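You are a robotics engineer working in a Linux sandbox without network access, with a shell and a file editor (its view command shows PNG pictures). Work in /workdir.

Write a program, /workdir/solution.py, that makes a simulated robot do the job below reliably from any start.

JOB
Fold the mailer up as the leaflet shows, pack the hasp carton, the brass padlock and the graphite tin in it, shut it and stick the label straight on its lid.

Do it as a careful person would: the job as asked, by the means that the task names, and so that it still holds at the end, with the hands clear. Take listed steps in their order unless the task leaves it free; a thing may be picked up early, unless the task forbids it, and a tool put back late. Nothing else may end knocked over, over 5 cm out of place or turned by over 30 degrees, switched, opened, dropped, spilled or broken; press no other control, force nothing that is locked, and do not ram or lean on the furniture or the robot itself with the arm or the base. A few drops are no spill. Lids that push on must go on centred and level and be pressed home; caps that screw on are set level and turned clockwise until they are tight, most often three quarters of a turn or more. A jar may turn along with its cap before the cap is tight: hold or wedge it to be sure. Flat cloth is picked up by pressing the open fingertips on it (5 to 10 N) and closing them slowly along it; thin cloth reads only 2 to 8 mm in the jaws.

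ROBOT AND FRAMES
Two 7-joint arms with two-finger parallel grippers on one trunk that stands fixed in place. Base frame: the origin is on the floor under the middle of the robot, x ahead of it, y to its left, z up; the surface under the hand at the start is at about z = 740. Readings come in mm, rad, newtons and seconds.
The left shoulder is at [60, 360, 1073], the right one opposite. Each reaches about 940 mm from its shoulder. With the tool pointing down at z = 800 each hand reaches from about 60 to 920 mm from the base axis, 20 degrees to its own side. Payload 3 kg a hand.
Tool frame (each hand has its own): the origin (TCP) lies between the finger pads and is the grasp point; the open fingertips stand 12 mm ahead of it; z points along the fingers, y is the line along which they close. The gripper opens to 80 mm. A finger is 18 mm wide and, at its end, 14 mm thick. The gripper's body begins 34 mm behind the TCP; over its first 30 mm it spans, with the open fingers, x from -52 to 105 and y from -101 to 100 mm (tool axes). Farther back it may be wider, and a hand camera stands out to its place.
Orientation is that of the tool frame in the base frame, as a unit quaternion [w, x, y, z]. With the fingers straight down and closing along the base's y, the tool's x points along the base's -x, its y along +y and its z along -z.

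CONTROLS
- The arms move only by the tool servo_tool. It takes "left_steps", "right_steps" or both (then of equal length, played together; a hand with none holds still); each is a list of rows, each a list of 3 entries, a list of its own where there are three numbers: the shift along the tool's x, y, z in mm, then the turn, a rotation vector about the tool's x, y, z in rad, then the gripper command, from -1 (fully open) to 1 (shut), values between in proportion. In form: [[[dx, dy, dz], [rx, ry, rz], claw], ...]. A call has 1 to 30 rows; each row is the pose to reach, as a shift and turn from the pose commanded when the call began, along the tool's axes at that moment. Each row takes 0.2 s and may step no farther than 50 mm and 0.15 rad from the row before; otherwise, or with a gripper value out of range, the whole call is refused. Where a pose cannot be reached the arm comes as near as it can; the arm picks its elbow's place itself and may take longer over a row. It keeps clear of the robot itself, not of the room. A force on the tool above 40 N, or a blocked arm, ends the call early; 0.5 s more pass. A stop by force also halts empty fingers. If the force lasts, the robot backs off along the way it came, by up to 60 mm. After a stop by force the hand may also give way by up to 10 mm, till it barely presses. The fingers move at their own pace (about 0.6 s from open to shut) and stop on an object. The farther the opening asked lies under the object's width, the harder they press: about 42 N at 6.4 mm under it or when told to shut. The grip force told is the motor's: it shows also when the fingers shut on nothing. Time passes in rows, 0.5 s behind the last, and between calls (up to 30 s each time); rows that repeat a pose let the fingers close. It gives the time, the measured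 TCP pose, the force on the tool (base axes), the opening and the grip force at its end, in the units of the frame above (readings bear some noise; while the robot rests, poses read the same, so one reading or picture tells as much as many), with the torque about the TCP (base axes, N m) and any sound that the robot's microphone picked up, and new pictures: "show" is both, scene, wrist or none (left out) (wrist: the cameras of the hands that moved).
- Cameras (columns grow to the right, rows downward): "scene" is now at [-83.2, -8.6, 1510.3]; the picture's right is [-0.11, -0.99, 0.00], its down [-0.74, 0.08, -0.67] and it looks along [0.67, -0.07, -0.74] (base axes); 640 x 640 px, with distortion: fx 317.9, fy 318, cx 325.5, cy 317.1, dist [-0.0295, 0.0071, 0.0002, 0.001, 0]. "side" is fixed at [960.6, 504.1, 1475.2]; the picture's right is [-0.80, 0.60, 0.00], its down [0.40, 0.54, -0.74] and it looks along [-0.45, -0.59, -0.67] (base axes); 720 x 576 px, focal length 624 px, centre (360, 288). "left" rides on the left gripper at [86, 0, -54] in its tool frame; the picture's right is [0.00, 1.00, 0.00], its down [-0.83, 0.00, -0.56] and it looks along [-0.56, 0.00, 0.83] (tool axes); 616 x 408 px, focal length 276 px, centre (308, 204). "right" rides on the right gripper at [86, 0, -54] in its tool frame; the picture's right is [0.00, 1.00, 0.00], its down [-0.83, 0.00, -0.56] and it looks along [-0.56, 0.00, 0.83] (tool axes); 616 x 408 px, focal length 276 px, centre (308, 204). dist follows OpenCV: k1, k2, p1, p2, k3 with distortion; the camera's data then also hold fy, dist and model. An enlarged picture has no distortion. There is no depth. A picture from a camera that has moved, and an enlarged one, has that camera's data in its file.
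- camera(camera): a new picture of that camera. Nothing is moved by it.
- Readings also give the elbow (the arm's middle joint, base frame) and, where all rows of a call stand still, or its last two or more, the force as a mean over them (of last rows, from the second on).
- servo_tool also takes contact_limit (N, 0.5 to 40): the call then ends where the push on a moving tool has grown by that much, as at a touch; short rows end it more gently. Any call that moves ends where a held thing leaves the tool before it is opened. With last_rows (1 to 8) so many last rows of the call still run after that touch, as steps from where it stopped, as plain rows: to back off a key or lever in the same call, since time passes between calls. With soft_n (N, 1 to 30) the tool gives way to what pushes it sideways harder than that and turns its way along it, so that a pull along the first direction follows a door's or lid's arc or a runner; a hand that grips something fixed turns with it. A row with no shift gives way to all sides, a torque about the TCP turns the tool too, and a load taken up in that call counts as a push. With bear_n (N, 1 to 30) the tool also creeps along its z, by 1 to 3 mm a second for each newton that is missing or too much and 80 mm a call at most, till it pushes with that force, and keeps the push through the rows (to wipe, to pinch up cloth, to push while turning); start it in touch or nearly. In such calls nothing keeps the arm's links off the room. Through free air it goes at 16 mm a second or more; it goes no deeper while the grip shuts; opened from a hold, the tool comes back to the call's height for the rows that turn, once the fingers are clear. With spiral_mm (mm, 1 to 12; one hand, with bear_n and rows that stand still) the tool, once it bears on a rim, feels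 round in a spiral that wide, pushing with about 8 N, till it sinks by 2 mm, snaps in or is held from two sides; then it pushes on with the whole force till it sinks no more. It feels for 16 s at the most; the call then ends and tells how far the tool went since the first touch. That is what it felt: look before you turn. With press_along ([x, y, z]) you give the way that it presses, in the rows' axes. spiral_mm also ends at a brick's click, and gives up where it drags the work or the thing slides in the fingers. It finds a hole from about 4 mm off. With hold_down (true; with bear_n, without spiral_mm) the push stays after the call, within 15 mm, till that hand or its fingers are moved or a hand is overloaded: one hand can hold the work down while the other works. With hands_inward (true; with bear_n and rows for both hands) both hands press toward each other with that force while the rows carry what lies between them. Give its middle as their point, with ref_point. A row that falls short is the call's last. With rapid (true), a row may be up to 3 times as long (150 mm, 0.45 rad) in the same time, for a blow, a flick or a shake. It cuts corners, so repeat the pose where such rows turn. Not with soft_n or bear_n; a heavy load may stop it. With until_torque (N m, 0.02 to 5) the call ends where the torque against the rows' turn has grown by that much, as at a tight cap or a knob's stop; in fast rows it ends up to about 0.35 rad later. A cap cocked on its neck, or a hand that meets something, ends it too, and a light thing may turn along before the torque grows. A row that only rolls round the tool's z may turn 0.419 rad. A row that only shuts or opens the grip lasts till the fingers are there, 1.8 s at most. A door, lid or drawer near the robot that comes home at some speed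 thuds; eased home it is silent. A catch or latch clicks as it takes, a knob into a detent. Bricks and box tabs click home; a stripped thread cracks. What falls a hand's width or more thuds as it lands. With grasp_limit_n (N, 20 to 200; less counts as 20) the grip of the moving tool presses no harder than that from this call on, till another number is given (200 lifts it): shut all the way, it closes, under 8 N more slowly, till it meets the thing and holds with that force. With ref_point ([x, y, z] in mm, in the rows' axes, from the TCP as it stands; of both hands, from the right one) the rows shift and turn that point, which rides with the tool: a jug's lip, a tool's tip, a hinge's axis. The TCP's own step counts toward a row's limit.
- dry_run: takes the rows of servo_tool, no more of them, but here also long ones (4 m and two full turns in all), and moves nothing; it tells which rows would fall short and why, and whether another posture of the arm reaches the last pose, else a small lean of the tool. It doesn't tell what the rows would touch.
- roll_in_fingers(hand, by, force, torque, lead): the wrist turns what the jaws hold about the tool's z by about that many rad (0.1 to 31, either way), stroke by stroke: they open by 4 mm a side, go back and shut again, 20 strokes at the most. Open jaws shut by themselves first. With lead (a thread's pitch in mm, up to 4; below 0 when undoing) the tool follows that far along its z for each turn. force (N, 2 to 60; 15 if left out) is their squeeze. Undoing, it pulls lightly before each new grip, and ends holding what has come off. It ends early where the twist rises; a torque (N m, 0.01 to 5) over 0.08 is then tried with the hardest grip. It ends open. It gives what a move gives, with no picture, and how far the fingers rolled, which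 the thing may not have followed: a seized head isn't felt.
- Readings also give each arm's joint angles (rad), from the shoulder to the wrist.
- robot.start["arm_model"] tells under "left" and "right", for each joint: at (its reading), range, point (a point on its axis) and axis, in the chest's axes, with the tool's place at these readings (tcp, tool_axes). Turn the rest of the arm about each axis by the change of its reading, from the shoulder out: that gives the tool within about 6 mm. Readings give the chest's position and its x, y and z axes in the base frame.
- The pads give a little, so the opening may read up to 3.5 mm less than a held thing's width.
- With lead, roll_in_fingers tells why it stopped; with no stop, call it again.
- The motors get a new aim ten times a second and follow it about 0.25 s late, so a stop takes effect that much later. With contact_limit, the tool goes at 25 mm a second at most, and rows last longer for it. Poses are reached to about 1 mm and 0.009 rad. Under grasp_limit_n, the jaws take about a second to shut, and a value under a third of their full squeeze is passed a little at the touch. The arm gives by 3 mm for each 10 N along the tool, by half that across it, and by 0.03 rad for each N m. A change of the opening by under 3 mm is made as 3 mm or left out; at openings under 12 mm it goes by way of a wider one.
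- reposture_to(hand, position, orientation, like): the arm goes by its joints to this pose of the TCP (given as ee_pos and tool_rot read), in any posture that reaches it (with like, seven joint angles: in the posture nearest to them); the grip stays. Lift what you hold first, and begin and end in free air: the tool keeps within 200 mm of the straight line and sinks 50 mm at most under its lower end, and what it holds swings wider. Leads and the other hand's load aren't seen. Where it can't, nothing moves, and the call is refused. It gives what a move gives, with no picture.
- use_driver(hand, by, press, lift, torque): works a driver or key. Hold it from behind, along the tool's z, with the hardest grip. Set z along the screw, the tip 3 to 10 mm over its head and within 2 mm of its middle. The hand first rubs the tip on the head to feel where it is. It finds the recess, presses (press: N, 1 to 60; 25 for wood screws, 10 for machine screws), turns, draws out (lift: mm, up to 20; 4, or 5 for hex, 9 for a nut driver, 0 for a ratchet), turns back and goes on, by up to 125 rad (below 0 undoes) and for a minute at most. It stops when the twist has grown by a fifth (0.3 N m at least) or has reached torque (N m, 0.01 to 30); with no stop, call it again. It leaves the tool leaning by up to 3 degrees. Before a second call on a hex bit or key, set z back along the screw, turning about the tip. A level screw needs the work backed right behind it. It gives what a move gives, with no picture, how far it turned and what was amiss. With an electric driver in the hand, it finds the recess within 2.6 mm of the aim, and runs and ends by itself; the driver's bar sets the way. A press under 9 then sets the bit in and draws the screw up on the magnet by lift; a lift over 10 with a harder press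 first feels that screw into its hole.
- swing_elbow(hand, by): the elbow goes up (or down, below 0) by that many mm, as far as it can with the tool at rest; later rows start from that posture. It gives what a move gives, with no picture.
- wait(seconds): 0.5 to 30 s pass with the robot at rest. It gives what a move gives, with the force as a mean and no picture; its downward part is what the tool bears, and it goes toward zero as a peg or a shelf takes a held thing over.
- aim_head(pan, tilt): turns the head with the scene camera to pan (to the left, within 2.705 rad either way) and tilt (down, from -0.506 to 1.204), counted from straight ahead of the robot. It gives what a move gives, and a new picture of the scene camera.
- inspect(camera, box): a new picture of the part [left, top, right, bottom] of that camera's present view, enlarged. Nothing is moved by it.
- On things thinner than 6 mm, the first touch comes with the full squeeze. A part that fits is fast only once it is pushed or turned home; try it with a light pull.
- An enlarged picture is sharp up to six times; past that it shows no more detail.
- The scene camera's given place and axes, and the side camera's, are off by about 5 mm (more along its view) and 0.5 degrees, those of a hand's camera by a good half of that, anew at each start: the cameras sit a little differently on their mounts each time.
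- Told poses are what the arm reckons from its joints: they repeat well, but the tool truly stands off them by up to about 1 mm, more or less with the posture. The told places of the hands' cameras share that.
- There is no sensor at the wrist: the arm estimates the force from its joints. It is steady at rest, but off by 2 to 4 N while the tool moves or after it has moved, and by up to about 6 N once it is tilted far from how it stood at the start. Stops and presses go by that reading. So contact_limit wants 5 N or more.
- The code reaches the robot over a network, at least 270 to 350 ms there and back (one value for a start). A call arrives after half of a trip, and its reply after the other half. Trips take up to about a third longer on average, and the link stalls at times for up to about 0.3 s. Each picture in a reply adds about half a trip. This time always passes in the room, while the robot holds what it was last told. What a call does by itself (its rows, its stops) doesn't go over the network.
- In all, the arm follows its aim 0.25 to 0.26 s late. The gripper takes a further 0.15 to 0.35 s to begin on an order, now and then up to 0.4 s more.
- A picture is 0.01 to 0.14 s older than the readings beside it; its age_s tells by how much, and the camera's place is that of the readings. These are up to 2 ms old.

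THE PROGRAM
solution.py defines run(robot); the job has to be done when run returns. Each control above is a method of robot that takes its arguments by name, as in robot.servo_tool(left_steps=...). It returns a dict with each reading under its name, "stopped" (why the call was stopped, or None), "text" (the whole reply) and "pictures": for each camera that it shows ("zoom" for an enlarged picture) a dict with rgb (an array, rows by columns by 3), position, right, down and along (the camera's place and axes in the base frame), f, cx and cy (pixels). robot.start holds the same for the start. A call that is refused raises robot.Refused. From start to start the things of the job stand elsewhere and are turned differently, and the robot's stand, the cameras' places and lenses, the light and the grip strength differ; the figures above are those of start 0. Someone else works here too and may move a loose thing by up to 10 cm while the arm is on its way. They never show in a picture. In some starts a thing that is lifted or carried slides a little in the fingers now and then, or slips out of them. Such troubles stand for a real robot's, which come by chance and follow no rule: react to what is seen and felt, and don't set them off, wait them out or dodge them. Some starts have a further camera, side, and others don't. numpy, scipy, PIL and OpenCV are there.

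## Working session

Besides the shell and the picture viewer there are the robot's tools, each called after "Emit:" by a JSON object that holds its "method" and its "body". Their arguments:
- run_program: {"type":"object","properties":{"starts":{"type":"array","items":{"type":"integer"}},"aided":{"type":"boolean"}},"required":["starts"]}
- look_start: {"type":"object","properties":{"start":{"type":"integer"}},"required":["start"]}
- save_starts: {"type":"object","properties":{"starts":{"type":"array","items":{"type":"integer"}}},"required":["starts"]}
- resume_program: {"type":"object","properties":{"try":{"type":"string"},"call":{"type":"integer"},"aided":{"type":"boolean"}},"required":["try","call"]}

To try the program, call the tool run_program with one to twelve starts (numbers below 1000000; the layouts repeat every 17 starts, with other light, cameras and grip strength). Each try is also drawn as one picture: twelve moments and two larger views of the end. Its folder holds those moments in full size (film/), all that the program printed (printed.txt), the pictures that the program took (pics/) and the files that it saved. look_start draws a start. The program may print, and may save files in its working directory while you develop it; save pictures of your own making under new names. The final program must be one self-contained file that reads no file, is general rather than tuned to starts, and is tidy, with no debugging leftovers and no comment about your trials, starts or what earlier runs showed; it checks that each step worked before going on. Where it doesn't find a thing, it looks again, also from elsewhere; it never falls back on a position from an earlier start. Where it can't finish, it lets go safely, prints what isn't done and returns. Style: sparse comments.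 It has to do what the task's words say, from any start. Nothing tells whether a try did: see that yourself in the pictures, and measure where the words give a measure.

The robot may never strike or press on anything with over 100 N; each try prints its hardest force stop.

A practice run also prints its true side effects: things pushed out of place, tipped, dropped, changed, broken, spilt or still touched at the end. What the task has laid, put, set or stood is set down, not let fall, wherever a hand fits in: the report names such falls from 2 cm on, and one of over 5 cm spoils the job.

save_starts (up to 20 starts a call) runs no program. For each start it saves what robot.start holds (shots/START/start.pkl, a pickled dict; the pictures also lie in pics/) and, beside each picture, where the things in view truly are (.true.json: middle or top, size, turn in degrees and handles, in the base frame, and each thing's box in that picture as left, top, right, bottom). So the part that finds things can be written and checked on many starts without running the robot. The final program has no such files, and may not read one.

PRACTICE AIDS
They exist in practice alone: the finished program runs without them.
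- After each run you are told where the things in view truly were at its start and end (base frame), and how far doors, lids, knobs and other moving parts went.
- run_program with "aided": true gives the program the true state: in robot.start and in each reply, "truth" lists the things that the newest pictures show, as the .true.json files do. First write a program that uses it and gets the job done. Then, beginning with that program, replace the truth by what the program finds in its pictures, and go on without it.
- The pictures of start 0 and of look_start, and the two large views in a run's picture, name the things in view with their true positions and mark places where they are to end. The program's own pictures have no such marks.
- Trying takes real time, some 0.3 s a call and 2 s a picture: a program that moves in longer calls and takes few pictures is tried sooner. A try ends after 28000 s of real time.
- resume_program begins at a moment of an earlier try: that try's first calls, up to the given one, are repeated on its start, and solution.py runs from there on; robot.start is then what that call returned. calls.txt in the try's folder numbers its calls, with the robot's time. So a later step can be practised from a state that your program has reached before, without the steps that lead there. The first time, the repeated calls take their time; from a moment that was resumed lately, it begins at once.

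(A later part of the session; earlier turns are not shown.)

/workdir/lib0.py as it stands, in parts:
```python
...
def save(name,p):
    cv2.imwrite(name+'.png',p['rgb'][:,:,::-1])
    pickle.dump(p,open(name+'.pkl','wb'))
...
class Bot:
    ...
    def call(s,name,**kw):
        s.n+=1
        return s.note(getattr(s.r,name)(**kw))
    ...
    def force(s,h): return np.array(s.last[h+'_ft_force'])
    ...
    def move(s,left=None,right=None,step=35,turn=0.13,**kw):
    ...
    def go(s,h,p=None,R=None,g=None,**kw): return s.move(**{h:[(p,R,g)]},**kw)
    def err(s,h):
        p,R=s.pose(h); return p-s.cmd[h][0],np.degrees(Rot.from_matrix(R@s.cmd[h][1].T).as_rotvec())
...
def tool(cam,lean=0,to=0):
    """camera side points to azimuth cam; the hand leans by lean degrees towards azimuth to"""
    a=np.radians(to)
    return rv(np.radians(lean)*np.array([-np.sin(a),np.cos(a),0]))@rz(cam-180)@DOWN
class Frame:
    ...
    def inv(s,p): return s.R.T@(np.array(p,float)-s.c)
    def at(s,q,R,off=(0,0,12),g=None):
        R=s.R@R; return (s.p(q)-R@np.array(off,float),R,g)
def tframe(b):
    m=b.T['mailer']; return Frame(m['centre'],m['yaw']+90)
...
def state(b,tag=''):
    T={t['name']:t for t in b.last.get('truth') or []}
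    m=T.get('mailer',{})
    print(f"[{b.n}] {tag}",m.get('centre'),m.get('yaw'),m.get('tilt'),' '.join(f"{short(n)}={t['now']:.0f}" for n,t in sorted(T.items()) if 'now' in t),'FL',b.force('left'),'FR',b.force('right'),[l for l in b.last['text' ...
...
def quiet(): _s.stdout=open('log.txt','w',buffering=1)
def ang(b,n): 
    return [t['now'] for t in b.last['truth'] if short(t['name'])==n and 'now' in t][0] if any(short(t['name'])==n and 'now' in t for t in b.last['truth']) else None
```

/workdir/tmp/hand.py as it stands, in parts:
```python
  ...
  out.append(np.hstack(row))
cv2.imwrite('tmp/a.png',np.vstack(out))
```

Emit:
{"method": "run_program", "body": {"starts": [3], "aided": true}}

```text
start 3: the program ran to its end; ended at 55 s after 39 calls; force stops 0; side effects: lo box is still touched; picture: runs/010_start3/film.png
truly, at the start (base frame, mm): mailer middle [504.0, -64.0, 741.0], turned -89.0 degrees; hasp carton middle [578.0, 211.0, 757.0], turned -99.0 degrees; mailer inside top [508.0, -64.0, 743.0], turned -89.0 degrees; brass padlock middle [510.0, 227.0, 757.0], turned -18.0 degrees; graphite tin middle [648.0, 196.0, 757.0], turned -102.0 degrees; label middle [571.0, -422.0, 816.0], turned -58.0 degrees; order board middle [578.0, 211.0, 744.0], turned -102.0 degrees; mailer right back ear middle [591.0, -177.0, 741.0], turned to 0.0 degrees (shut 90.0, open 0.0); mailer right lid wing middle [677.0, -163.0, 741.0], turned to 0.0 degrees (shut 90.0, open 0.0); mailer left inner wall middle [500.0, 122.0, 741.0], turned to 0.0 degrees (shut 90.0, open 0.0); label feeder middle [620.0, -391.0, 777.0], turned -58.0 degrees; mailer left back ear middle [586.0, 53.0, 741.0], turned to 0.0 degrees (shut 90.0, open 0.0);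 mailer left lid wing middle [672.0, 43.0, 741.0], turned to 0.0 degrees (shut 90.0, open 0.0); mailer left wall top middle [501.0, 91.0, 741.0], turned to 0.0 degrees (shut 90.0, open 0.0); mailer right wall top middle [508.0, -219.0, 741.0], turned to 0.0 degrees (shut 90.0, open 0.0); mailer right inner wall middle [509.0, -251.0, 741.0], turned to 0.0 degrees (shut 90.0, open 0.0)
truly, at the end (base frame, mm): mailer middle [516.0, -64.0, 741.0], turned -94.0 degrees; hasp carton middle [578.0, 211.0, 757.0], turned -99.0 degrees; mailer inside top [520.0, -64.0, 743.0], turned -94.0 degrees; brass padlock middle [510.0, 227.0, 757.0], turned -18.0 degrees; graphite tin middle [648.0, 196.0, 757.0], turned -102.0 degrees; label middle [571.0, -422.0, 816.0], turned -58.0 degrees; mailer right outer wall middle [507.0, -186.0, 742.0], turned to 0.0 degrees (shut 90.0, open 0.0); mailer left front ear middle [441.0, 57.0, 742.0], turned to 0.0 degrees (shut 90.0, open 0.0); mailer front wall middle [431.0, -57.0, 741.0], turned to 0.0 degrees (shut 90.0, open 0.0); mailer right wall top middle [505.0, -218.0, 742.0], turned to -0.0 degrees (shut 90.0, open 0.0); mailer right front ear middle [424.0, -172.0, 742.0], turned to 0.0 degrees (shut 90.0, open 0.0); mailer right back ear middle [592.0, -184.0, 742.0], turned to 0.0 degrees (shut 90.0, open 0.0); mailer left outer wall middle [525.0, 59.0, 741.0], turned to -0.0 degrees (shut 90.0, open 0.0); mailer back wall middle [602.0, -70.0, 742.0], turned to 0.0 degrees (shut 90.0, open 0.0); mailer right inner wall middle [503.0, -250.0, 742.0], turned to -0.0 degrees (shut 90.0, open 0.0); mailer left wall top middle [527.0, 91.0, 741.0], turned to 0.0 degrees (shut 90.0, open 0.0)
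truly, parts that move: mailer right back ear turns from 90 (shut) to 0 (open) degrees: 0 at the start, 0 to 0 on the way, 0 at the end; mailer right lid wing turns from 90 (shut) to 0 (open) degrees: 0 at the start, 0 to 0 on the way, 0 at the end; mailer left inner wall turns from 90 (shut) to 0 (open) degrees: 0 at the start, 0 to 0 on the way, 0 at the end; mailer left back ear turns from 90 (shut) to 0 (open) degrees: 0 at the start, 0 to 0 on the way, 0 at the end; mailer left lid wing turns from 90 (shut) to 0 (open) degrees: 0 at the start, 0 to 0 on the way, 0 at the end; mailer left wall top turns from 90 (shut) to 0 (open) degrees: 0 at the start, 0 to 0 on the way, 0 at the end; mailer right wall top turns from 90 (shut) to 0 (open) degrees: 0 at the start, 0 to 0 on the way, -0 at the end; mailer right inner wall turns from 90 (shut) to 0 (open) degrees: 0 at the start, 0 to 0 on the way, -0 at the end
```

```bash
cd /workdir; cat $(ls -d runs/* | tail -1)/log.txt | cut -c1-250
```

```text
[2] hold [505.0, -64.0, 741.0] -89.0 0 BW=0 FW=0 LFE=0 L=-0 RBE=0 RFE=0 RIW=-0 RLW=0 ROW=0 RWT=-0 FL [-0.7 -0.8 -0.2] FR [-5.9 -7.7 17.4] 
[  0.7 -72.7  17.1]
[3] hold [505.0, -64.0, 741.0] -89.0 0 BW=0 FW=0 LFE=0 L=-0 RBE=0 RFE=0 RIW=-0 RLW=0 ROW=0 RWT=-0 FL [-0.6 -0.8 -0.2] FR [-7.9 -4.4 30.5] 
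trial 4 -0.5 3 0.2
[-1.1 -0.1  1.2] [-2.3 -0.5  4.3]
[-2.9  0.3  0.8] [-7.9  0.2  3.2] [-7.1 -4.4 29.8] [505.0, -64.0, 741.0]
2 0.0 [-2.5  0.7 -0.9] [-5.6  1.2  2.2] [-6.7 -4.3 30.1] [506.0, -63.0, 741.0] 79.9
4 1.7 [-2.8  1.1 -1.2] [-4.1  0.6  0.8] [-6.4 -4.  29.6] [506.0, -63.0, 741.0] 79.9
6 3.3 [-2.3  1.  -1. ] [-4.   1.  -0.8] [-6.  -3.9 29.6] [506.0, -63.0, 741.0] 79.9
10 1.0 [-0.8  0.7  0.3] [-2.5 -0.7  0.6] [-6.2 -4.  29.7] [506.0, -63.0, 741.0] 79.9
15 1.0 [-1.1  0.5  0.5] [-1.6 -1.2  1.2] [-5.8 -3.9 29.4] [506.0, -63.0, 741.0] 79.9
trial 2.5 -1 4 0.3
[-0.7  0.6  1.4] [-1.1  0.2  4. ]
[-2.8  0.4  1.1] [-6.7  0.8  4.4] [-5.7 -3.8 29.3] [507.0, -63.0, 741.0]
2 0.9 [-2.3  0.8 -0.7] [-5.4  1.5 -0.3] [-5.  -3.4 29.3] [507.0, -63.0, 741.0] 79.9
4 2.3 [-2.1  1.7 -1.2] [-5.2  2.2 -0.1] [-4.6 -3.5 29.5] [508.0, -63.0, 741.0] 79.9
6 4.3 [-2.7  1.4 -1.3] [-5.3  2.5 -0.3] [-4.5 -3.5 29.1] [508.0, -63.0, 741.0] 79.9
10 7.0 [-2.5  2.1 -2.2] [-6.   3.7 -2.6] [-3.9 -3.2 29.1] [508.0, -63.0, 741.0] 79.9
15 0.0 [-1.   0.4  0.1] [ 0.2 -1.  -1. ] [-3.7 -3.  28.8] [509.0, -63.0, 741.0] 79.9
trial 2.5 -1 6 0.5
[-0.8  0.4  1.2] [-0.3 -0.4  1.8]
[-4.2  0.3  1.1] [-10.6   0.9   5.5] [-2.7 -3.  28.2] [510.0, -63.0, 741.0]
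2 0.1 [-3.3  1.4 -0.9] [-5.8  4.4  1.2] [-2.1 -3.3 28.3] [511.0, -63.0, 741.0] 79.9
4 0.9 [-3.9  1.4 -1.8] [-8.7  3.4 -0.6] [-1.7 -3.1 28.3] [511.0, -63.0, 741.0] 79.9
6 3.1 [-3.9  1.6 -1.6] [-8.6  3.7 -0.8] [-1.4 -3.2 27.9] [512.0, -63.0, 741.0] 79.9
10 5.9 [-4.   2.1 -2.9] [-9.6  4.2 -1.3] [-0.5 -3.4 27.7] [513.0, -64.0, 741.0] 79.9
15 0.1 [-0.8  0.5 -0.3] [-0.7  1.5 -0.7] [-0.4 -3.4 27.7] [514.0, -64.0, 741.0] 79.9
trial 7 0 5 0.5
[-0.1  0.4  1.5] [-0.5  0.2  2.5]
[-2.6 -0.   1.1] [-6.9  2.7  5.2] [ 0.4 -2.8 27.3] [515.0, -64.0, 741.0]
2 0.0 [-2.6  0.7 -0.6] [-5.3  1.2 -0.3] [ 0.7 -2.6 27.4] [516.0, -64.0, 741.0] 79.9
4 0.0 [0.1 0.4 0.3] [-1.  -0.9  1.4] [ 0.6 -2.6 27.7] [516.0, -64.0, 741.0] 79.9
6 0.0 [-0.7  0.3  0. ] [-1.  -1.5  1.4] [ 0.9 -2.5 26.9] [516.0, -64.0, 741.0] 79.9
10 0.0 [-0.9  0.  -0.1] [-0.2 -0.8 -0.7] [ 0.4 -2.7 27.3] [516.0, -64.0, 741.0] 79.9
15 0.0 [-0.7  0.4  0.4] [-2.5 -1.   1. ] [ 0.7 -2.7 27.4] [516.0, -64.0, 741.0] 79.9
[38]  [516.0, -64.0, 741.0] -94.0 0 BW=0 FW=0 LFE=0 LOW=-0 LWT=0 RBE=0 RFE=0 RIW=-0 ROW=0 RWT=-0 FL [-0.9 -1.5 -0.3] FR [ 0.4 -2.7 27.7] 
[39] rel [516.0, -64.0, 741.0] -94.0 0 BW=0 FW=0 LFE=0 LOW=-0 LWT=0 RBE=0 RFE=0 RIW=-0 ROW=0 RWT=-0 FL [-0.8  0.7 -1.6] FR [ 0.6 -2.7 27.7] 
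```

```bash
cd /workdir; cat > solution.py <<'EOF'
import sys; sys.path.insert(0,'/workdir')
from lib0 import *
def run(robot):
    quiet()
    b=Bot(robot); F=tframe(b)
    b.go('right',[450,-450,1000])
    R0=tool(90,2,180); sg=-np.sign((F.R@R0)[:,1]@F.R[:,0]); V=35
    b.move(left=[F.at([-90,V,100],R0,g=66)]); b.call('camera',camera='left')
    for press,g1 in ((5,56),(7,54),(4,56)):
        F=tframe(b); print('trial',press,g1)
        mid=-114.5-2+31
        b.move(left=[F.at([mid,V,15],R0,g=66),F.at([mid,V,6],R0)]); 
        b.move(left=[F.at([mid,V,2-press],R0)],step=3); print(b.err('left'),b.force('left'),b.last['left_wrist_torque'])
        b.move(left=[(None,None,g1)]*3,grasp_limit_n=20); state(b,'closed'); print(b.last['left_gripper_width'],b.last['left_grip_force'],b.err('left'),b.last['left_wrist_torque'])
        g=b.last['left_gripper_width']; off=np.array([0,-sg*(g/2+13.3),12])
        p,R=b.cmd['left']; piv=F.inv(p+R@off); print('piv',piv)
        for a in (3,6,10,15,20,25,30):
            b.move(left=[F.at(piv,tool(90,a,0),off)],turn=0.04); state(b,f'a{a}'); print('    ',b.last['left_gripper_width'],b.last['left_grip_force'],b.err('left'),b.last['left_wrist_torque'])
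            if ang(b,'FW')<a/3: break
        ok=ang(b,'FW')>15
        b.move(left=[(None,None,80)]*3); state(b,'open')
        b.move(left=[(b.cmd['left'][0]+[0,0,40],)]); state(b,'up')
        if ok: break
    for i in range(3): b.call('wait',seconds=5); state(b)
EOF
```

```text
(no output)
```

Emit:
{"method": "run_program", "body": {"starts": [3], "aided": true}}

```text
start 3: the program ran to its end; ended at 59 s after 27 calls; force stops 0; side effects: none; picture: runs/011_start3/film.png
truly, at the start (base frame, mm): mailer middle [504.0, -64.0, 741.0], turned -89.0 degrees; hasp carton middle [578.0, 211.0, 757.0], turned -99.0 degrees; mailer inside top [508.0, -64.0, 743.0], turned -89.0 degrees; brass padlock middle [510.0, 227.0, 757.0], turned -18.0 degrees; graphite tin middle [648.0, 196.0, 757.0], turned -102.0 degrees; label middle [571.0, -422.0, 816.0], turned -58.0 degrees; order board middle [578.0, 211.0, 744.0], turned -102.0 degrees; mailer right back ear middle [591.0, -177.0, 741.0], turned to 0.0 degrees (shut 90.0, open 0.0); mailer right lid wing middle [677.0, -163.0, 741.0], turned to 0.0 degrees (shut 90.0, open 0.0); mailer left inner wall middle [500.0, 122.0, 741.0], turned to 0.0 degrees (shut 90.0, open 0.0); label feeder middle [620.0, -391.0, 777.0], turned -58.0 degrees; mailer left back ear middle [586.0, 53.0, 741.0], turned to 0.0 degrees (shut 90.0, open 0.0); mailer left lid wing middle [672.0, 43.0, 741.0], turned to 0.0 degrees (shut 90.0, open 0.0); mailer left wall top middle [501.0, 91.0, 741.0], turned to 0.0 degrees (shut 90.0, open 0.0); mailer right wall top middle [508.0, -219.0, 741.0], turned to 0.0 degrees (shut 90.0, open 0.0); mailer right inner wall middle [509.0, -251.0, 741.0], turned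 to 0.0 degrees (shut 90.0, open 0.0)
truly, at the end (base frame, mm): mailer middle [521.0, -66.0, 742.0], turned -89.0 degrees; hasp carton middle [578.0, 211.0, 757.0], turned -99.0 degrees; mailer inside top [525.0, -66.0, 743.0], turned -89.0 degrees; brass padlock middle [510.0, 227.0, 757.0], turned -18.0 degrees; graphite tin middle [648.0, 196.0, 757.0], turned -102.0 degrees; label middle [571.0, -422.0, 816.0], turned -58.0 degrees; mailer front wall middle [435.0, -67.0, 742.0], turned to 0.0 degrees (shut 90.0, open 0.0); mailer left front ear middle [435.0, 48.0, 742.0], turned to 0.0 degrees (shut 90.0, open 0.0); mailer left outer wall middle [520.0, 56.0, 742.0], turned to 0.0 degrees (shut 90.0, open 0.0); mailer left wall top middle [519.0, 89.0, 742.0], turned to -0.0 degrees (shut 90.0, open 0.0); mailer right front ear middle [438.0, -182.0, 742.0], turned to 0.0 degrees (shut 90.0, open 0.0); mailer left inner wall middle [519.0, 121.0, 742.0], turned to -0.0 degrees (shut 90.0, open 0.0); mailer back wall middle [606.0, -65.0, 742.0], turned to -0.0 degrees (shut 90.0, open 0.0); mailer right outer wall middle [522.0, -189.0, 742.0], turned to 0.1 degrees (shut 90.0, open 0.0); mailer left back ear middle [604.0, 50.0, 742.0], turned to 0.0 degrees (shut 90.0, open 0.0); mailer right wall top middle [522.0, -221.0, 742.0], turned to -0.0 degrees (shut 90.0, open 0.0)
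truly, parts that move: mailer right back ear turns from 90 (shut) to 0 (open) degrees: 0 at the start, 0 to 0 on the way, 0 at the end; mailer right lid wing turns from 90 (shut) to 0 (open) degrees: 0 at the start, 0 to 0 on the way, 0 at the end; mailer left inner wall turns from 90 (shut) to 0 (open) degrees: 0 at the start, 0 to 0 on the way, -0 at the end; mailer left back ear turns from 90 (shut) to 0 (open) degrees: 0 at the start, 0 to 0 on the way, 0 at the end; mailer left lid wing turns from 90 (shut) to 0 (open) degrees: 0 at the start, 0 to 0 on the way, 0 at the end; mailer left wall top turns from 90 (shut) to 0 (open) degrees: 0 at the start, 0 to 0 on the way, -0 at the end; mailer right wall top turns from 90 (shut) to 0 (open) degrees: 0 at the start, 0 to 0 on the way, -0 at the end; mailer right inner wall turns from 90 (shut) to 0 (open) degrees: 0 at the start, 0 to 0 on the way, 0 at the end
```

```bash
cd /workdir; cat $(ls -d runs/* | tail -1)/log.txt | sed -E 's/ [A-Z]+=-?0\b//g; s/array//g; s/FR .*//' | cut -c1-200
```

```text
trial 5 56
(([ 0.3, -0.3,  4.4]), ([ 0.1, -0. ,  0.1])) [-0.1  1.2  8.7] [0.4, -0.22, 0.08]
[6] closed [504.0, -65.0, 742.0] -89.0 0 FL [-2.1  2.8 10.2] 
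57.0 2.7 (([-0.4, -0.7,  4.4]), ([-0. , -0.3, -0. ])) [0.33, -0.14, -0.06]
piv [-43.7  35.   -1.5]
[7] a3 [505.0, -65.0, 741.0] -89.0 0 FW=1 FL [-4.1  1.3  6.9] 
     55.9 0.1 (([ 0.3, -0.2,  3.6]), ([ 0. , -0.4, -0.1])) [0.39, -0.64, -0.02]
[8] a6 [505.0, -65.0, 741.0] -89.0 0 FW=1 FL [-1.3 -0.1  6.5] 
     56.2 0.0 (([ 0.2, -0.4,  2.9]), ([ 0.1, -0.6, -0. ])) [0.45, -0.42, -0.17]
[9] open [509.0, -65.0, 741.0] -89.0 0 FW=1 FL [-1.2  0.5  2. ] 
[10] up [509.0, -65.0, 742.0] -89.0 0 FW=1 FL [-2.6 -1.3  0.2] 
trial 7 54
(([-0.2,  0. ,  6.4]), ([-0. ,  0.1, -0. ])) [-3.5  3.8 16.3] [0.38, 0.02, 0.23]
[13] closed [511.0, -65.0, 742.0] -89.0 0 FW=1 FL [-1.3  3.6 12.8] 
55.1 5.1 (([ 0.1, -0.8,  6.4]), ([-0.1, -0.4, -0. ])) [0.15, 0.01, 0.21]
piv [-44.7  35.   -3.6]
[14] a3 [511.0, -65.0, 741.0] -89.0 0 FW=5 FL [-2.6 -0.5 12.5] 
     54.8 4.7 (([ 0. , -0.8,  5.4]), ([ 0. , -0.7, -0. ])) [0.42, -0.67, 0.16]
[15] a6 [511.0, -65.0, 741.0] -89.0 0 FW=8 FL [-3.8  0.7  9.2] 
     54.8 4.5 (([ 0. , -0.8,  4.5]), ([-0.2, -1.1,  0.1])) [0.21, -0.66, 0.02]
[16] a10 [511.0, -65.0, 741.0] -89.0 0 FL [-1.6  0.1 10.8] 
     53.2 0.1 (([ 0.8, -0.7,  4.6]), ([-0.2, -0.8, -0. ])) [0.08, -0.55, 0.07]
[17] open [517.0, -66.0, 741.0] -89.0 0 FL [-3.   0.   4.1] 
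[18] up [517.0, -66.0, 742.0] -89.0 0 FL [-0.2 -1.8 -0.2] 
trial 4 56
(([-0.2, -0.2,  3.2]), ([0.1, 0.1, 0.1])) [-2.3  0.8  7. ] [0.39, -0.22, 0.15]
[21] closed [519.0, -66.0, 742.0] -89.0 0 FL [-0.4  0.5  7.4] 
56.2 0.1 (([ 0.8, -0.4,  3.5]), ([-0. , -0.3,  0.2])) [0.21, -0.25, 0.14]
piv [-44.1  35.   -0.6]
[22] a3 [519.0, -66.0, 742.0] -89.0 0 FL [0.3 0.1 5.3] 
     56.2 0.0 (([ 0.5, -0.4,  2.5]), ([ 0.1, -0.5, -0. ])) [0.12, -0.4, -0.13]
[23] open [521.0, -66.0, 741.0] -89.0 0 FL [-2.4 -1.6  1.4] 
[24] up [521.0, -66.0, 742.0] -89.0 0 FL [-0.8  1.2 -0.8] 
[25]  [521.0, -66.0, 742.0] -89.0 0 FL [-0.9  1.1 -0.6] 
[26]  [521.0, -66.0, 742.0] -89.0 0 FL [-0.9  1.  -0.5] 
[27]  [521.0, -66.0, 742.0] -89.0 0 FL [-0.9  1.1 -0.5] 
```

```bash
cd /workdir; cat > solution.py <<'EOF'
import sys; sys.path.insert(0,'/workdir')
from lib0 import *
def run(robot):
    quiet()
    b=Bot(robot); F=tframe(b)
    b.go('right',[450,-450,1000])
    R0=tool(90,2,180); sg=-np.sign((F.R@R0)[:,1]@F.R[:,0]); V=35
    b.move(left=[F.at([-90,V,100],R0,g=66)]); b.call('camera',camera='left')
    for a0,press,g1,g2,steps in ((1.3,9,53,46,(25,)),(1.3,10,50,40,(4,8,12,16,20,25)),(1.8,10,53,48,(25,))):
        F=tframe(b); print('trial',a0,press,g1,g2); R0=tool(90,a0,180)
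        mid=-114.5-2+31
        b.move(left=[F.at([mid,V,15],R0,g=66),F.at([mid,V,6],R0)]); 
        b.move(left=[F.at([mid,V,2-press],R0)],step=3); print(b.err('left'),b.force('left'),b.last['left_wrist_torque'])
        b.move(left=[(None,None,g1)]*2,grasp_limit_n=20); state(b,'closed'); print(b.last['left_gripper_width'],b.last['left_grip_force'],b.err('left'),b.last['left_wrist_torque'])
        g=b.last['left_gripper_width']; off=np.array([0,-sg*(g/2+13.3),12])
        p,R=b.cmd['left']; piv=F.inv(p+R@off); print('piv',piv)
        a1=-a0
        for a in steps:
            b.move(left=[F.at(piv,tool(90,x,0),off,g=g2) for x in np.linspace(a1,a,int((a-a1)/4)+2)[1:]]); a1=a; state(b,f'a{a}'); print('    ',b.last['left_gripper_width'],b.last['left_grip_force'],b.err('left'),b.last['left_wrist_torque'])
            if ang(b,'FW')<a/3: break
        ok=ang(b,'FW')>15
        b.move(left=[(b.cmd['left'][0]+F.R@[-10,0,press+4],None,70)]); state(b,'open')
        b.move(left=[(b.cmd['left'][0]+[0,0,40],)]); state(b,'up')
        if ok: break
    for i in range(3): b.call('wait',seconds=5); state(b)
EOF
cat > lg <<'EOF'
#!/bin/bash
d=$(ls -d runs/* | tail -1); [ -n "$1" ] && d=$(ls -d runs/$1* | tail -1)
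cat $d/log.txt | sed -E 's/ [A-Z]+=-?0\b//g; s/array//g; s/\.0\b//g; s/  +/ /g' | cut -c1-230
EOF
chmod +x lg
```

```text
(no output)
```

Emit:
{"method": "run_program", "body": {"starts": [3], "aided": true}}

```text
start 3: the program ran to its end; ended at 56 s after 24 calls; force stops 1, the hardest at 40 N; side effects: none; picture: runs/012_start3/film.png
truly, at the start (base frame, mm): mailer middle [504.0, -64.0, 741.0], turned -89.0 degrees; hasp carton middle [578.0, 211.0, 757.0], turned -99.0 degrees; mailer inside top [508.0, -64.0, 743.0], turned -89.0 degrees; brass padlock middle [510.0, 227.0, 757.0], turned -18.0 degrees; graphite tin middle [648.0, 196.0, 757.0], turned -102.0 degrees; label middle [571.0, -422.0, 816.0], turned -58.0 degrees; order board middle [578.0, 211.0, 744.0], turned -102.0 degrees; mailer right back ear middle [591.0, -177.0, 741.0], turned to 0.0 degrees (shut 90.0, open 0.0); mailer right lid wing middle [677.0, -163.0, 741.0], turned to 0.0 degrees (shut 90.0, open 0.0); mailer left inner wall middle [500.0, 122.0, 741.0], turned to 0.0 degrees (shut 90.0, open 0.0); label feeder middle [620.0, -391.0, 777.0], turned -58.0 degrees; mailer left back ear middle [586.0, 53.0, 741.0], turned to 0.0 degrees (shut 90.0, open 0.0); mailer left lid wing middle [672.0, 43.0, 741.0], turned to 0.0 degrees (shut 90.0, open 0.0); mailer left wall top middle [501.0, 91.0, 741.0], turned to 0.0 degrees (shut 90.0, open 0.0); mailer right wall top middle [508.0, -219.0, 741.0], turned to 0.0 degrees (shut 90.0, open 0.0); mailer right inner wall middle [509.0, -251.0, 741.0], turned to 0.0 degrees (shut 90.0, open 0.0)
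truly, at the end (base frame, mm): mailer middle [524.0, -66.0, 742.0], turned -88.0 degrees; hasp carton middle [578.0, 211.0, 757.0], turned -99.0 degrees; mailer inside top [528.0, -66.0, 743.0], turned -88.0 degrees; brass padlock middle [510.0, 227.0, 757.0], turned -18.0 degrees; graphite tin middle [648.0, 196.0, 757.0], turned -102.0 degrees; label middle [571.0, -422.0, 816.0], turned -58.0 degrees; mailer front wall middle [438.0, -69.0, 742.0], turned to 0.0 degrees (shut 90.0, open 0.0); mailer left front ear middle [435.0, 46.0, 742.0], turned to 0.2 degrees (shut 90.0, open 0.0); mailer left outer wall middle [519.0, 56.0, 742.0], turned to 0.3 degrees (shut 90.0, open 0.0); mailer left wall top middle [518.0, 89.0, 742.0], turned to -0.0 degrees (shut 90.0, open 0.0); mailer right front ear middle [444.0, -184.0, 742.0], turned to 0.5 degrees (shut 90.0, open 0.0); mailer left inner wall middle [516.0, 121.0, 742.0], turned to -0.0 degrees (shut 90.0, open 0.0); mailer back wall middle [609.0, -63.0, 742.0], turned to -0.0 degrees (shut 90.0, open 0.0); mailer right outer wall middle [528.0, -188.0, 742.0], turned to 0.1 degrees (shut 90.0, open 0.0); mailer left back ear middle [603.0, 52.0, 742.0], turned to 0.1 degrees (shut 90.0, open 0.0); mailer right wall top middle [530.0, -221.0, 742.0], turned to -0.0 degrees (shut 90.0, open 0.0)
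truly, parts that move: mailer right back ear turns from 90 (shut) to 0 (open) degrees: 0 at the start, 0 to 0 on the way, 0 at the end; mailer right lid wing turns from 90 (shut) to 0 (open) degrees: 0 at the start, 0 to 0 on the way, 0 at the end; mailer left inner wall turns from 90 (shut) to 0 (open) degrees: 0 at the start, 0 to 0 on the way, -0 at the end; mailer left back ear turns from 90 (shut) to 0 (open) degrees: 0 at the start, 0 to 0.1 on the way, 0.1 at the end; mailer left lid wing turns from 90 (shut) to 0 (open) degrees: 0 at the start, 0 to 0 on the way, 0 at the end; mailer left wall top turns from 90 (shut) to 0 (open) degrees: 0 at the start, 0 to 0 on the way, -0 at the end; mailer right wall top turns from 90 (shut) to 0 (open) degrees: 0 at the start, 0 to 0 on the way, -0 at the end; mailer right inner wall turns from 90 (shut) to 0 (open) degrees: 0 at the start, 0 to 0 on the way, 0 at the end
```

```bash
cd /workdir; ./lg | sed 's/FR .*//'
```

```text
trial 1.3 9 53 46
(([ 0.6, -0.1, 8.3]), ([-0. , -0.5, 0.3])) [-4.7 6.5 20.1] [0.38, -0.47, 0.16]
[6] closed [506, -65, 742] -88 0 FL [-5.4 3.5 19. ] 
56.4 9.4 (([ 0.8, -1.2, 8.3]), ([-0.1, -0.7, 0.1])) [0.44, -0.61, 0.32]
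piv [-44. 35. -6.1]
 stopped: stopped in row 4 (left hand): the force on the tool passed its limit at 40 N (the readings are from after the stop); the commanded pose is now the measured one
[7] a25 [513, -65, 742] -88 0 FL [-0.7 -1.3 -0.4] 
 51.3 0.3 (([0., 0., 0.]), ([0., 0., 0.])) [0.37, 0.01, -0.1]
[8] open [513, -65, 742] -88 0 FL [0.2 0.9 1.7] 
[9] up [513, -65, 742] -88 0 FL [ 0.3 -0.3 -0.7] 
trial 1.3 10 50 40
(([ 0.3, -0.2, 9.2]), ([-0.2, -0.5, -0.1])) [-6.2 5.9 25.5] [0.42, -0.4, 0.1]
[12] closed [518, -66, 742] -88 0 LOW=1 FL [-4.6 4.9 24.8] 
47.8 3.4 (([ 0. , -1.6, 9.3]), ([-0.2, -0.7, -0.3])) [0.25, -0.38, 0.02]
piv [-48.3 35. -7.2]
[13] a4 [519, -66, 742] -88 0 FL [-0.7 2.1 18.8] 
 39.7 0 (([ 2.6, -1.6, 8. ]), ([-0.2, -1.2, -0.2])) [0.11, -0.75, -0.11]
[14] open [517, -65, 742] -88 0 FL [-0.2 -0.9 0.5] 
[15] up [517, -65, 742] -88 0 FL [-0.8 2.1 1. ] 
trial 1.8 10 53 48
(([0.3, 0. , 9.2]), ([-0.1, -0.1, -0.1])) [-4.5 5.7 24.7] [0.47, -0.1, 0.23]
[18] closed [524, -66, 742] -88 0 FL [-4.2 1.8 23.5] 
51.8 0.1 (([ 0.5, -1.4, 9.3]), ([-0.3, -0.4, -0.1])) [0.42, -0.37, 0.05]
piv [-46.3 35. -6.8]
[19] a25 [524, -66, 742] -88 0 FL [-2.6 -0.2 17.9] 
 46.4 0.1 (([ 1.5, -1.5, 5.9]), ([-0.2, -1.1, -0.3])) [0.25, -0.63, -0.25]
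[20] open [524, -66, 742] -88 0 FL [-0.5 0.8 1.8] 
[21] up [524, -66, 742] -88 0 FL [-2. -1.8 -0.1] 
[22] [524, -66, 742] -88 0 FL [-1.1 -1.4 0.1] 
[23] [524, -66, 742] -88 0 FL [-1.2 -1.3 0.2] 
[24] [524, -66, 742] -88 0 FL [-1.2 -1.3 0.1] 
```

```bash
cd /workdir; cat > solution.py <<'EOF'
import sys; sys.path.insert(0,'/workdir')
from lib0 import *
def run(robot):
    quiet()
    b=Bot(robot); F=tframe(b)
    b.go('right',[450,-450,1000])
    R0=tool(90,2,180); sg=-np.sign((F.R@R0)[:,1]@F.R[:,0]); V=60
    b.move(left=[F.at([-90,V,100],R0,g=66)]); b.call('camera',camera='left')
    k=[0]
    def pic():
        save(f'z{k[0]}',b.call('inspect',camera='left',box=[160,245,456,375])['pictures']['zoom']); k[0]+=1
    for a0,press,g1,g2,steps in ((1.5,8,53,53,(3,6,9,12,15,18,21)),):
        F=tframe(b); print('trial',a0,press,g1,g2); R0=tool(90,a0,180)
        mid=-114.5-2+31
        b.move(left=[F.at([mid,V,15],R0,g=66),F.at([mid,V,6],R0)]); 
        b.move(left=[F.at([mid,V,2-press],R0)],step=3); print(b.err('left'),b.force('left'),b.last['left_wrist_torque']); pic()
        b.move(left=[(None,None,g1)]*2,grasp_limit_n=20); state(b,'closed'); print(b.last['left_gripper_width'],b.last['left_grip_force'],b.err('left'),b.last['left_wrist_torque']); pic()
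        g=b.last['left_gripper_width']; off=np.array([0,-sg*(g/2+13.3),12])
        p,R=b.cmd['left']; piv=F.inv(p+R@off); print('piv',piv)
        a1=-a0
        for a in steps:
            b.move(left=[F.at(piv,tool(90,x,0),off,g=g2) for x in np.linspace(a1,a,int((a-a1)/2)+2)[1:]]); a1=a; state(b,f'a{a}'); print('    ',b.last['left_gripper_width'],b.last['left_grip_force'],b.err('left'),b.last['left_wrist_torque']); pic()
            if ang(b,'FW')<a/3: break
        b.move(left=[(b.cmd['left'][0]+F.R@[-10,0,press+4],None,70)]); state(b,'open')
        b.move(left=[(b.cmd['left'][0]+[0,0,40],)]); state(b,'up')
EOF
cat > mont <<'EOF'
#!/usr/bin/env python3
import sys,glob,cv2,numpy as np,re
# mont cols width pattern... (patterns relative to newest run unless they contain /)
d=sorted(glob.glob('runs/*'))[-1]
cols=int(sys.argv[1]); W=int(sys.argv[2]); fs=[]
key=lambda f:[int(t) if t.isdigit() else t for t in re.split(r'(\d+)',f)]
for p in sys.argv[3:]: fs+=sorted(glob.glob(p if p.startswith(('runs','tmp','shots')) else d+'/'+p),key=key)
ims=[]
for f in fs:
    im=cv2.imread(f); im=cv2.resize(im,(W,int(im.shape[0]*W/im.shape[1])),interpolation=cv2.INTER_AREA)
    cv2.putText(im,(f.split('/')[1][4:]+' ' if f.startswith('runs') and not f.startswith(d) else '')+f.split('/')[-1][:-4],(4,16),0,0.5,(0,0,255),1); ims.append(im)
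rows=[]
for i in range(0,len(ims),cols):
    r=ims[i:i+cols]; H=max(x.shape[0] for x in r)
    r=[np.pad(x,((0,H-x.shape[0]),(0,0),(0,0))) for x in r]+[np.zeros((H,W,3),'u1')]*(cols-len(r))
    rows.append(np.hstack(r))
cv2.imwrite('tmp/a.png',np.vstack(rows))
EOF
chmod +x mont
```

```text
(no output)
```

Emit:
{"method": "run_program", "body": {"starts": [3], "aided": true}}

```text
start 3: the program ran to its end; ended at 25 s after 20 calls; force stops 0; side effects: none; picture: runs/013_start3/film.png
truly, at the start (base frame, mm): mailer middle [504.0, -64.0, 741.0], turned -89.0 degrees; hasp carton middle [578.0, 211.0, 757.0], turned -99.0 degrees; mailer inside top [508.0, -64.0, 743.0], turned -89.0 degrees; brass padlock middle [510.0, 227.0, 757.0], turned -18.0 degrees; graphite tin middle [648.0, 196.0, 757.0], turned -102.0 degrees; label middle [571.0, -422.0, 816.0], turned -58.0 degrees; order board middle [578.0, 211.0, 744.0], turned -102.0 degrees; mailer right back ear middle [591.0, -177.0, 741.0], turned to 0.0 degrees (shut 90.0, open 0.0); mailer right lid wing middle [677.0, -163.0, 741.0], turned to 0.0 degrees (shut 90.0, open 0.0); mailer left inner wall middle [500.0, 122.0, 741.0], turned to 0.0 degrees (shut 90.0, open 0.0); label feeder middle [620.0, -391.0, 777.0], turned -58.0 degrees; mailer left back ear middle [586.0, 53.0, 741.0], turned to 0.0 degrees (shut 90.0, open 0.0); mailer left lid wing middle [672.0, 43.0, 741.0], turned to 0.0 degrees (shut 90.0, open 0.0); mailer left wall top middle [501.0, 91.0, 741.0], turned to 0.0 degrees (shut 90.0, open 0.0); mailer right wall top middle [508.0, -219.0, 741.0], turned to 0.0 degrees (shut 90.0, open 0.0); mailer right inner wall middle [509.0, -251.0, 741.0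], turned to 0.0 degrees (shut 90.0, open 0.0)
truly, at the end (base frame, mm): mailer middle [506.0, -65.0, 742.0], turned -89.0 degrees; hasp carton middle [578.0, 211.0, 757.0], turned -99.0 degrees; mailer inside top [510.0, -65.0, 743.0], turned -89.0 degrees; brass padlock middle [510.0, 227.0, 757.0], turned -18.0 degrees; graphite tin middle [648.0, 196.0, 757.0], turned -102.0 degrees; label middle [571.0, -422.0, 816.0], turned -58.0 degrees; mailer left front ear middle [419.0, 47.0, 742.0], turned to 0.0 degrees (shut 90.0, open 0.0); mailer front wall middle [421.0, -67.0, 742.0], turned to 0.0 degrees (shut 90.0, open 0.0); mailer left outer wall middle [503.0, 57.0, 742.0], turned to 0.0 degrees (shut 90.0, open 0.0); mailer left wall top middle [503.0, 90.0, 742.0], turned to -0.0 degrees (shut 90.0, open 0.0); mailer left inner wall middle [502.0, 121.0, 742.0], turned to -0.0 degrees (shut 90.0, open 0.0); mailer right front ear middle [425.0, -182.0, 742.0], turned to 0.0 degrees (shut 90.0, open 0.0); mailer left back ear middle [588.0, 52.0, 742.0], turned to 0.0 degrees (shut 90.0, open 0.0); mailer back wall middle [592.0, -63.0, 742.0], turned to -0.0 degrees (shut 90.0, open 0.0); mailer right outer wall middle [510.0, -188.0, 742.0], turned to 0.0 degrees (shut 90.0, open 0.0); mailer right wall top middle [510.0, -220.0, 742.0], turned to 0.0 degrees (shut 90.0, open 0.0)
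truly, parts that move: mailer right back ear turns from 90 (shut) to 0 (open) degrees: 0 at the start, 0 to 0 on the way, 0 at the end; mailer right lid wing turns from 90 (shut) to 0 (open) degrees: 0 at the start, 0 to 0 on the way, 0 at the end; mailer left inner wall turns from 90 (shut) to 0 (open) degrees: 0 at the start, 0 to 0 on the way, -0 at the end; mailer left back ear turns from 90 (shut) to 0 (open) degrees: 0 at the start, 0 to 0 on the way, 0 at the end; mailer left lid wing turns from 90 (shut) to 0 (open) degrees: 0 at the start, 0 to 0 on the way, 0 at the end; mailer left wall top turns from 90 (shut) to 0 (open) degrees: 0 at the start, 0 to 0 on the way, -0 at the end; mailer right wall top turns from 90 (shut) to 0 (open) degrees: 0 at the start, 0 to 0 on the way, 0 at the end; mailer right inner wall turns from 90 (shut) to 0 (open) degrees: 0 at the start, 0 to 0 on the way, 0 at the end
```

```bash
cd /workdir; ./lg | sed 's/FR .*//'; ./mont 2 616 'z*.png'
```

```text
trial 1.5 8 53 53
(([0.3, 0.2, 7.4]), ([ 0.1, -0.4, -0. ])) [-3.3 5.4 16.7] [0.4, -0.39, 0.04]
[7] closed [505, -65, 742] -89 0 FL [-3.2 4. 16.4] 
56.2 11.7 (([ 0.1, -0.7, 7.5]), ([ 0.1, -0.7, -0. ])) [0.25, -0.37, 0.08]
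piv [-44.1 60. -4.9]
[9] a3 [505, -65, 742] -89 0 FW=4 FL [-3.1 1.7 16.9] 
 55.9 10.9 (([-0. , -0.6, 6.3]), ([-0. , -1.1, 0.1])) [0.19, -0.74, -0.06]
[11] a6 [505, -65, 741] -89 0 FW=8 FL [-4.6 1.1 12.5] 
 55.9 10.3 (([-0.2, -0.7, 5.8]), ([-0.1, -1.1, 0.1])) [0.15, -0.96, -0.09]
[13] a9 [507, -65, 741] -89 0 FW=10 FL [-2.6 -1.1 11.9] 
 54.5 6.9 (([ 0.4, -0.8, 5.4]), ([-0.3, -1.1, 0.2])) [0.39, -0.7, -0.02]
[15] a12 [507, -65, 741] -89 0 FW=13 FL [-4.5 -0.4 11.2] 
 54.3 6.2 (([ 0.4, -1. , 5.2]), ([-0. , -1.3, 0.1])) [0.21, -0.81, -0.13]
[17] a15 [508, -66, 741] -89 0 FL [-1.2 -0.3 13.8] 
 54.3 0 (([ 2.2, -1.4, 5.7]), ([-0.3, -0.6, 0.1])) [0.34, -0.59, 0.16]
[19] open [506, -65, 742] -89 0 FL [-1.7 -2.2 0.7] 
[20] up [506, -65, 742] -89 0 FL [ 0.6 -1.2 -0.3] 
```

View /workdir/tmp/a.png

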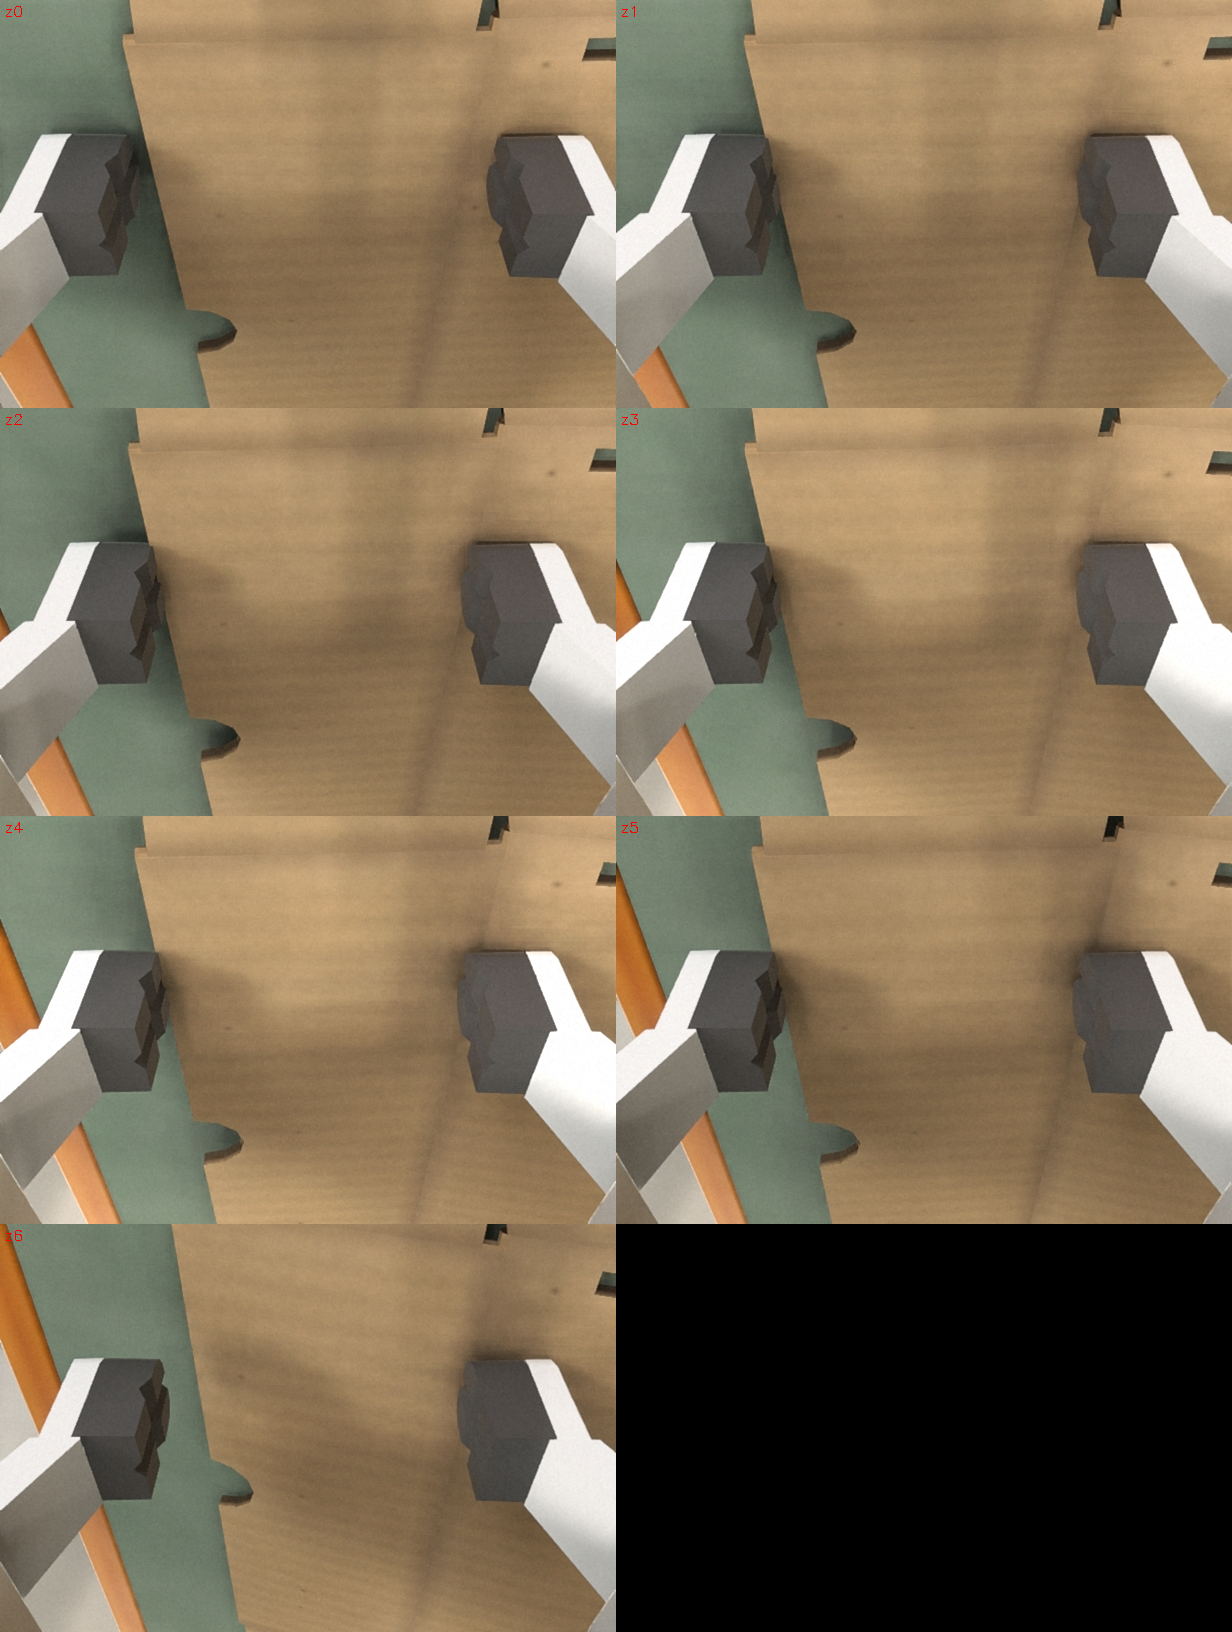

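```bash
cd /workdir
cat >> lib0.py <<'EOF'
def projd(p,P):
    d=np.array(P,float)-p['position']; z=d@p['along']; x=d@p['right']/z; y=d@p['down']/z
    if 'dist' in p:
        k1,k2,p1,p2,k3=p['dist']; r=x*x+y*y; k=1+r*(k1+r*(k2+r*k3))
        x,y=x*k+2*p1*x*y+p2*(r+2*x*x),y*k+p1*(r+2*y*y)+2*p2*x*y
    return np.stack([p['cx']+p['f']*x,p['cy']+p.get('fy',p['f'])*y],-1)
def truths(i):
    import glob
    T={}
    for f in glob.glob(f'/workdir/shots/{i}/pics/*.true.json'):
        for t in json.load(open(f))['things']: T[t['name']]=t
    return T
EOF
cat > tmp/top.py <<'EOF'
import sys; sys.path.insert(0,'/workdir')
from lib0 import *
ims=[]
for i in range(17):
    s=pickle.load(open(f'shots/{i}/start.pkl','rb')); p=s['pictures']['scene']
    X,Y=np.meshgrid(np.arange(1050,150,-1.),np.arange(600,-750,-1.),indexing='ij')
    q=projd(p,np.dstack([X,Y,X*0+740])).astype('f4')-0.5
    im=cv2.remap(p['rgb'],q[...,0],q[...,1],cv2.INTER_LINEAR)
    f=im.astype(float); org=(f[...,0]>1.45*f[...,1])&(f[...,1]>1.6*f[...,2])&(X<520)
    m=truths(i)['mailer']; pts=[]
    for j in range(0,1350,10):
        k=np.nonzero(org[:,j])[0]
        if len(k)>8: pts.append((Y[0,j],X[k[0],j]))
    pts=np.array(pts); best=None
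    for t in range(500):
        a,b=pts[np.random.choice(len(pts),2,replace=False)]
        sl=(b[1]-a[1])/(b[0]-a[0]); inl=np.abs(pts[:,1]-a[1]-sl*(pts[:,0]-a[0]))<3
        if best is None or inl.sum()>best.sum(): best=inl
    c=np.polyfit(*pts[best].T,1)
    print(i,'green edge x at mailer',round(np.polyval(c,m['centre'][1])),'slope deg',round(-np.degrees(np.arctan(c[0])),1),'mailer',m['centre'][:2],m['yaw']+90)
    im=cv2.resize(im,None,fx=0.29,fy=0.29,interpolation=cv2.INTER_AREA); cv2.putText(im,str(i),(5,20),0,0.7,(255,0,0),2); ims.append(im)
ims=ims[:16]
cv2.imwrite('tmp/a.png',np.vstack([np.hstack(ims[r*4:r*4+4]) for r in range(4)])[:,:,::-1])
EOF
python3 tmp/top.py
```

```text
0 green edge x at mailer 358 slope deg -0.0 mailer [459.0, -24.0] 19.0
1 green edge x at mailer 402 slope deg -0.0 mailer [511.0, 39.0] 23.0
2 green edge x at mailer 343 slope deg -0.6 mailer [496.0, -60.0] 14.0
3 green edge x at mailer 354 slope deg -0.4 mailer [504.0, -64.0] 1.0
4 green edge x at mailer 400 slope deg 0.4 mailer [526.0, -49.0] -27.0
5 green edge x at mailer 343 slope deg 0.2 mailer [451.0, -32.0] 3.0
6 green edge x at mailer 412 slope deg -0.3 mailer [514.0, -155.0] 22.0
7 green edge x at mailer 393 slope deg 0.3 mailer [540.0, -132.0] -10.0
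8 green edge x at mailer 347 slope deg 0.4 mailer [445.0, -55.0] 12.0
9 green edge x at mailer 352 slope deg -0.4 mailer [503.0, -142.0] -20.0
10 green edge x at mailer 456 slope deg -0.2 mailer [574.0, -125.0] 29.0
11 green edge x at mailer 401 slope deg 0.6 mailer [522.0, -133.0] -23.0
12 green edge x at mailer 296 slope deg -0.8 mailer [456.0, -176.0] -29.0
13 green edge x at mailer 393 slope deg -0.5 mailer [498.0, -19.0] 12.0
14 green edge x at mailer 352 slope deg 0.0 mailer [462.0, -208.0] 13.0
15 green edge x at mailer 350 slope deg 0.6 mailer [500.0, -25.0] -10.0
16 green edge x at mailer 430 slope deg -0.0 mailer [541.0, -78.0] 9.0
```

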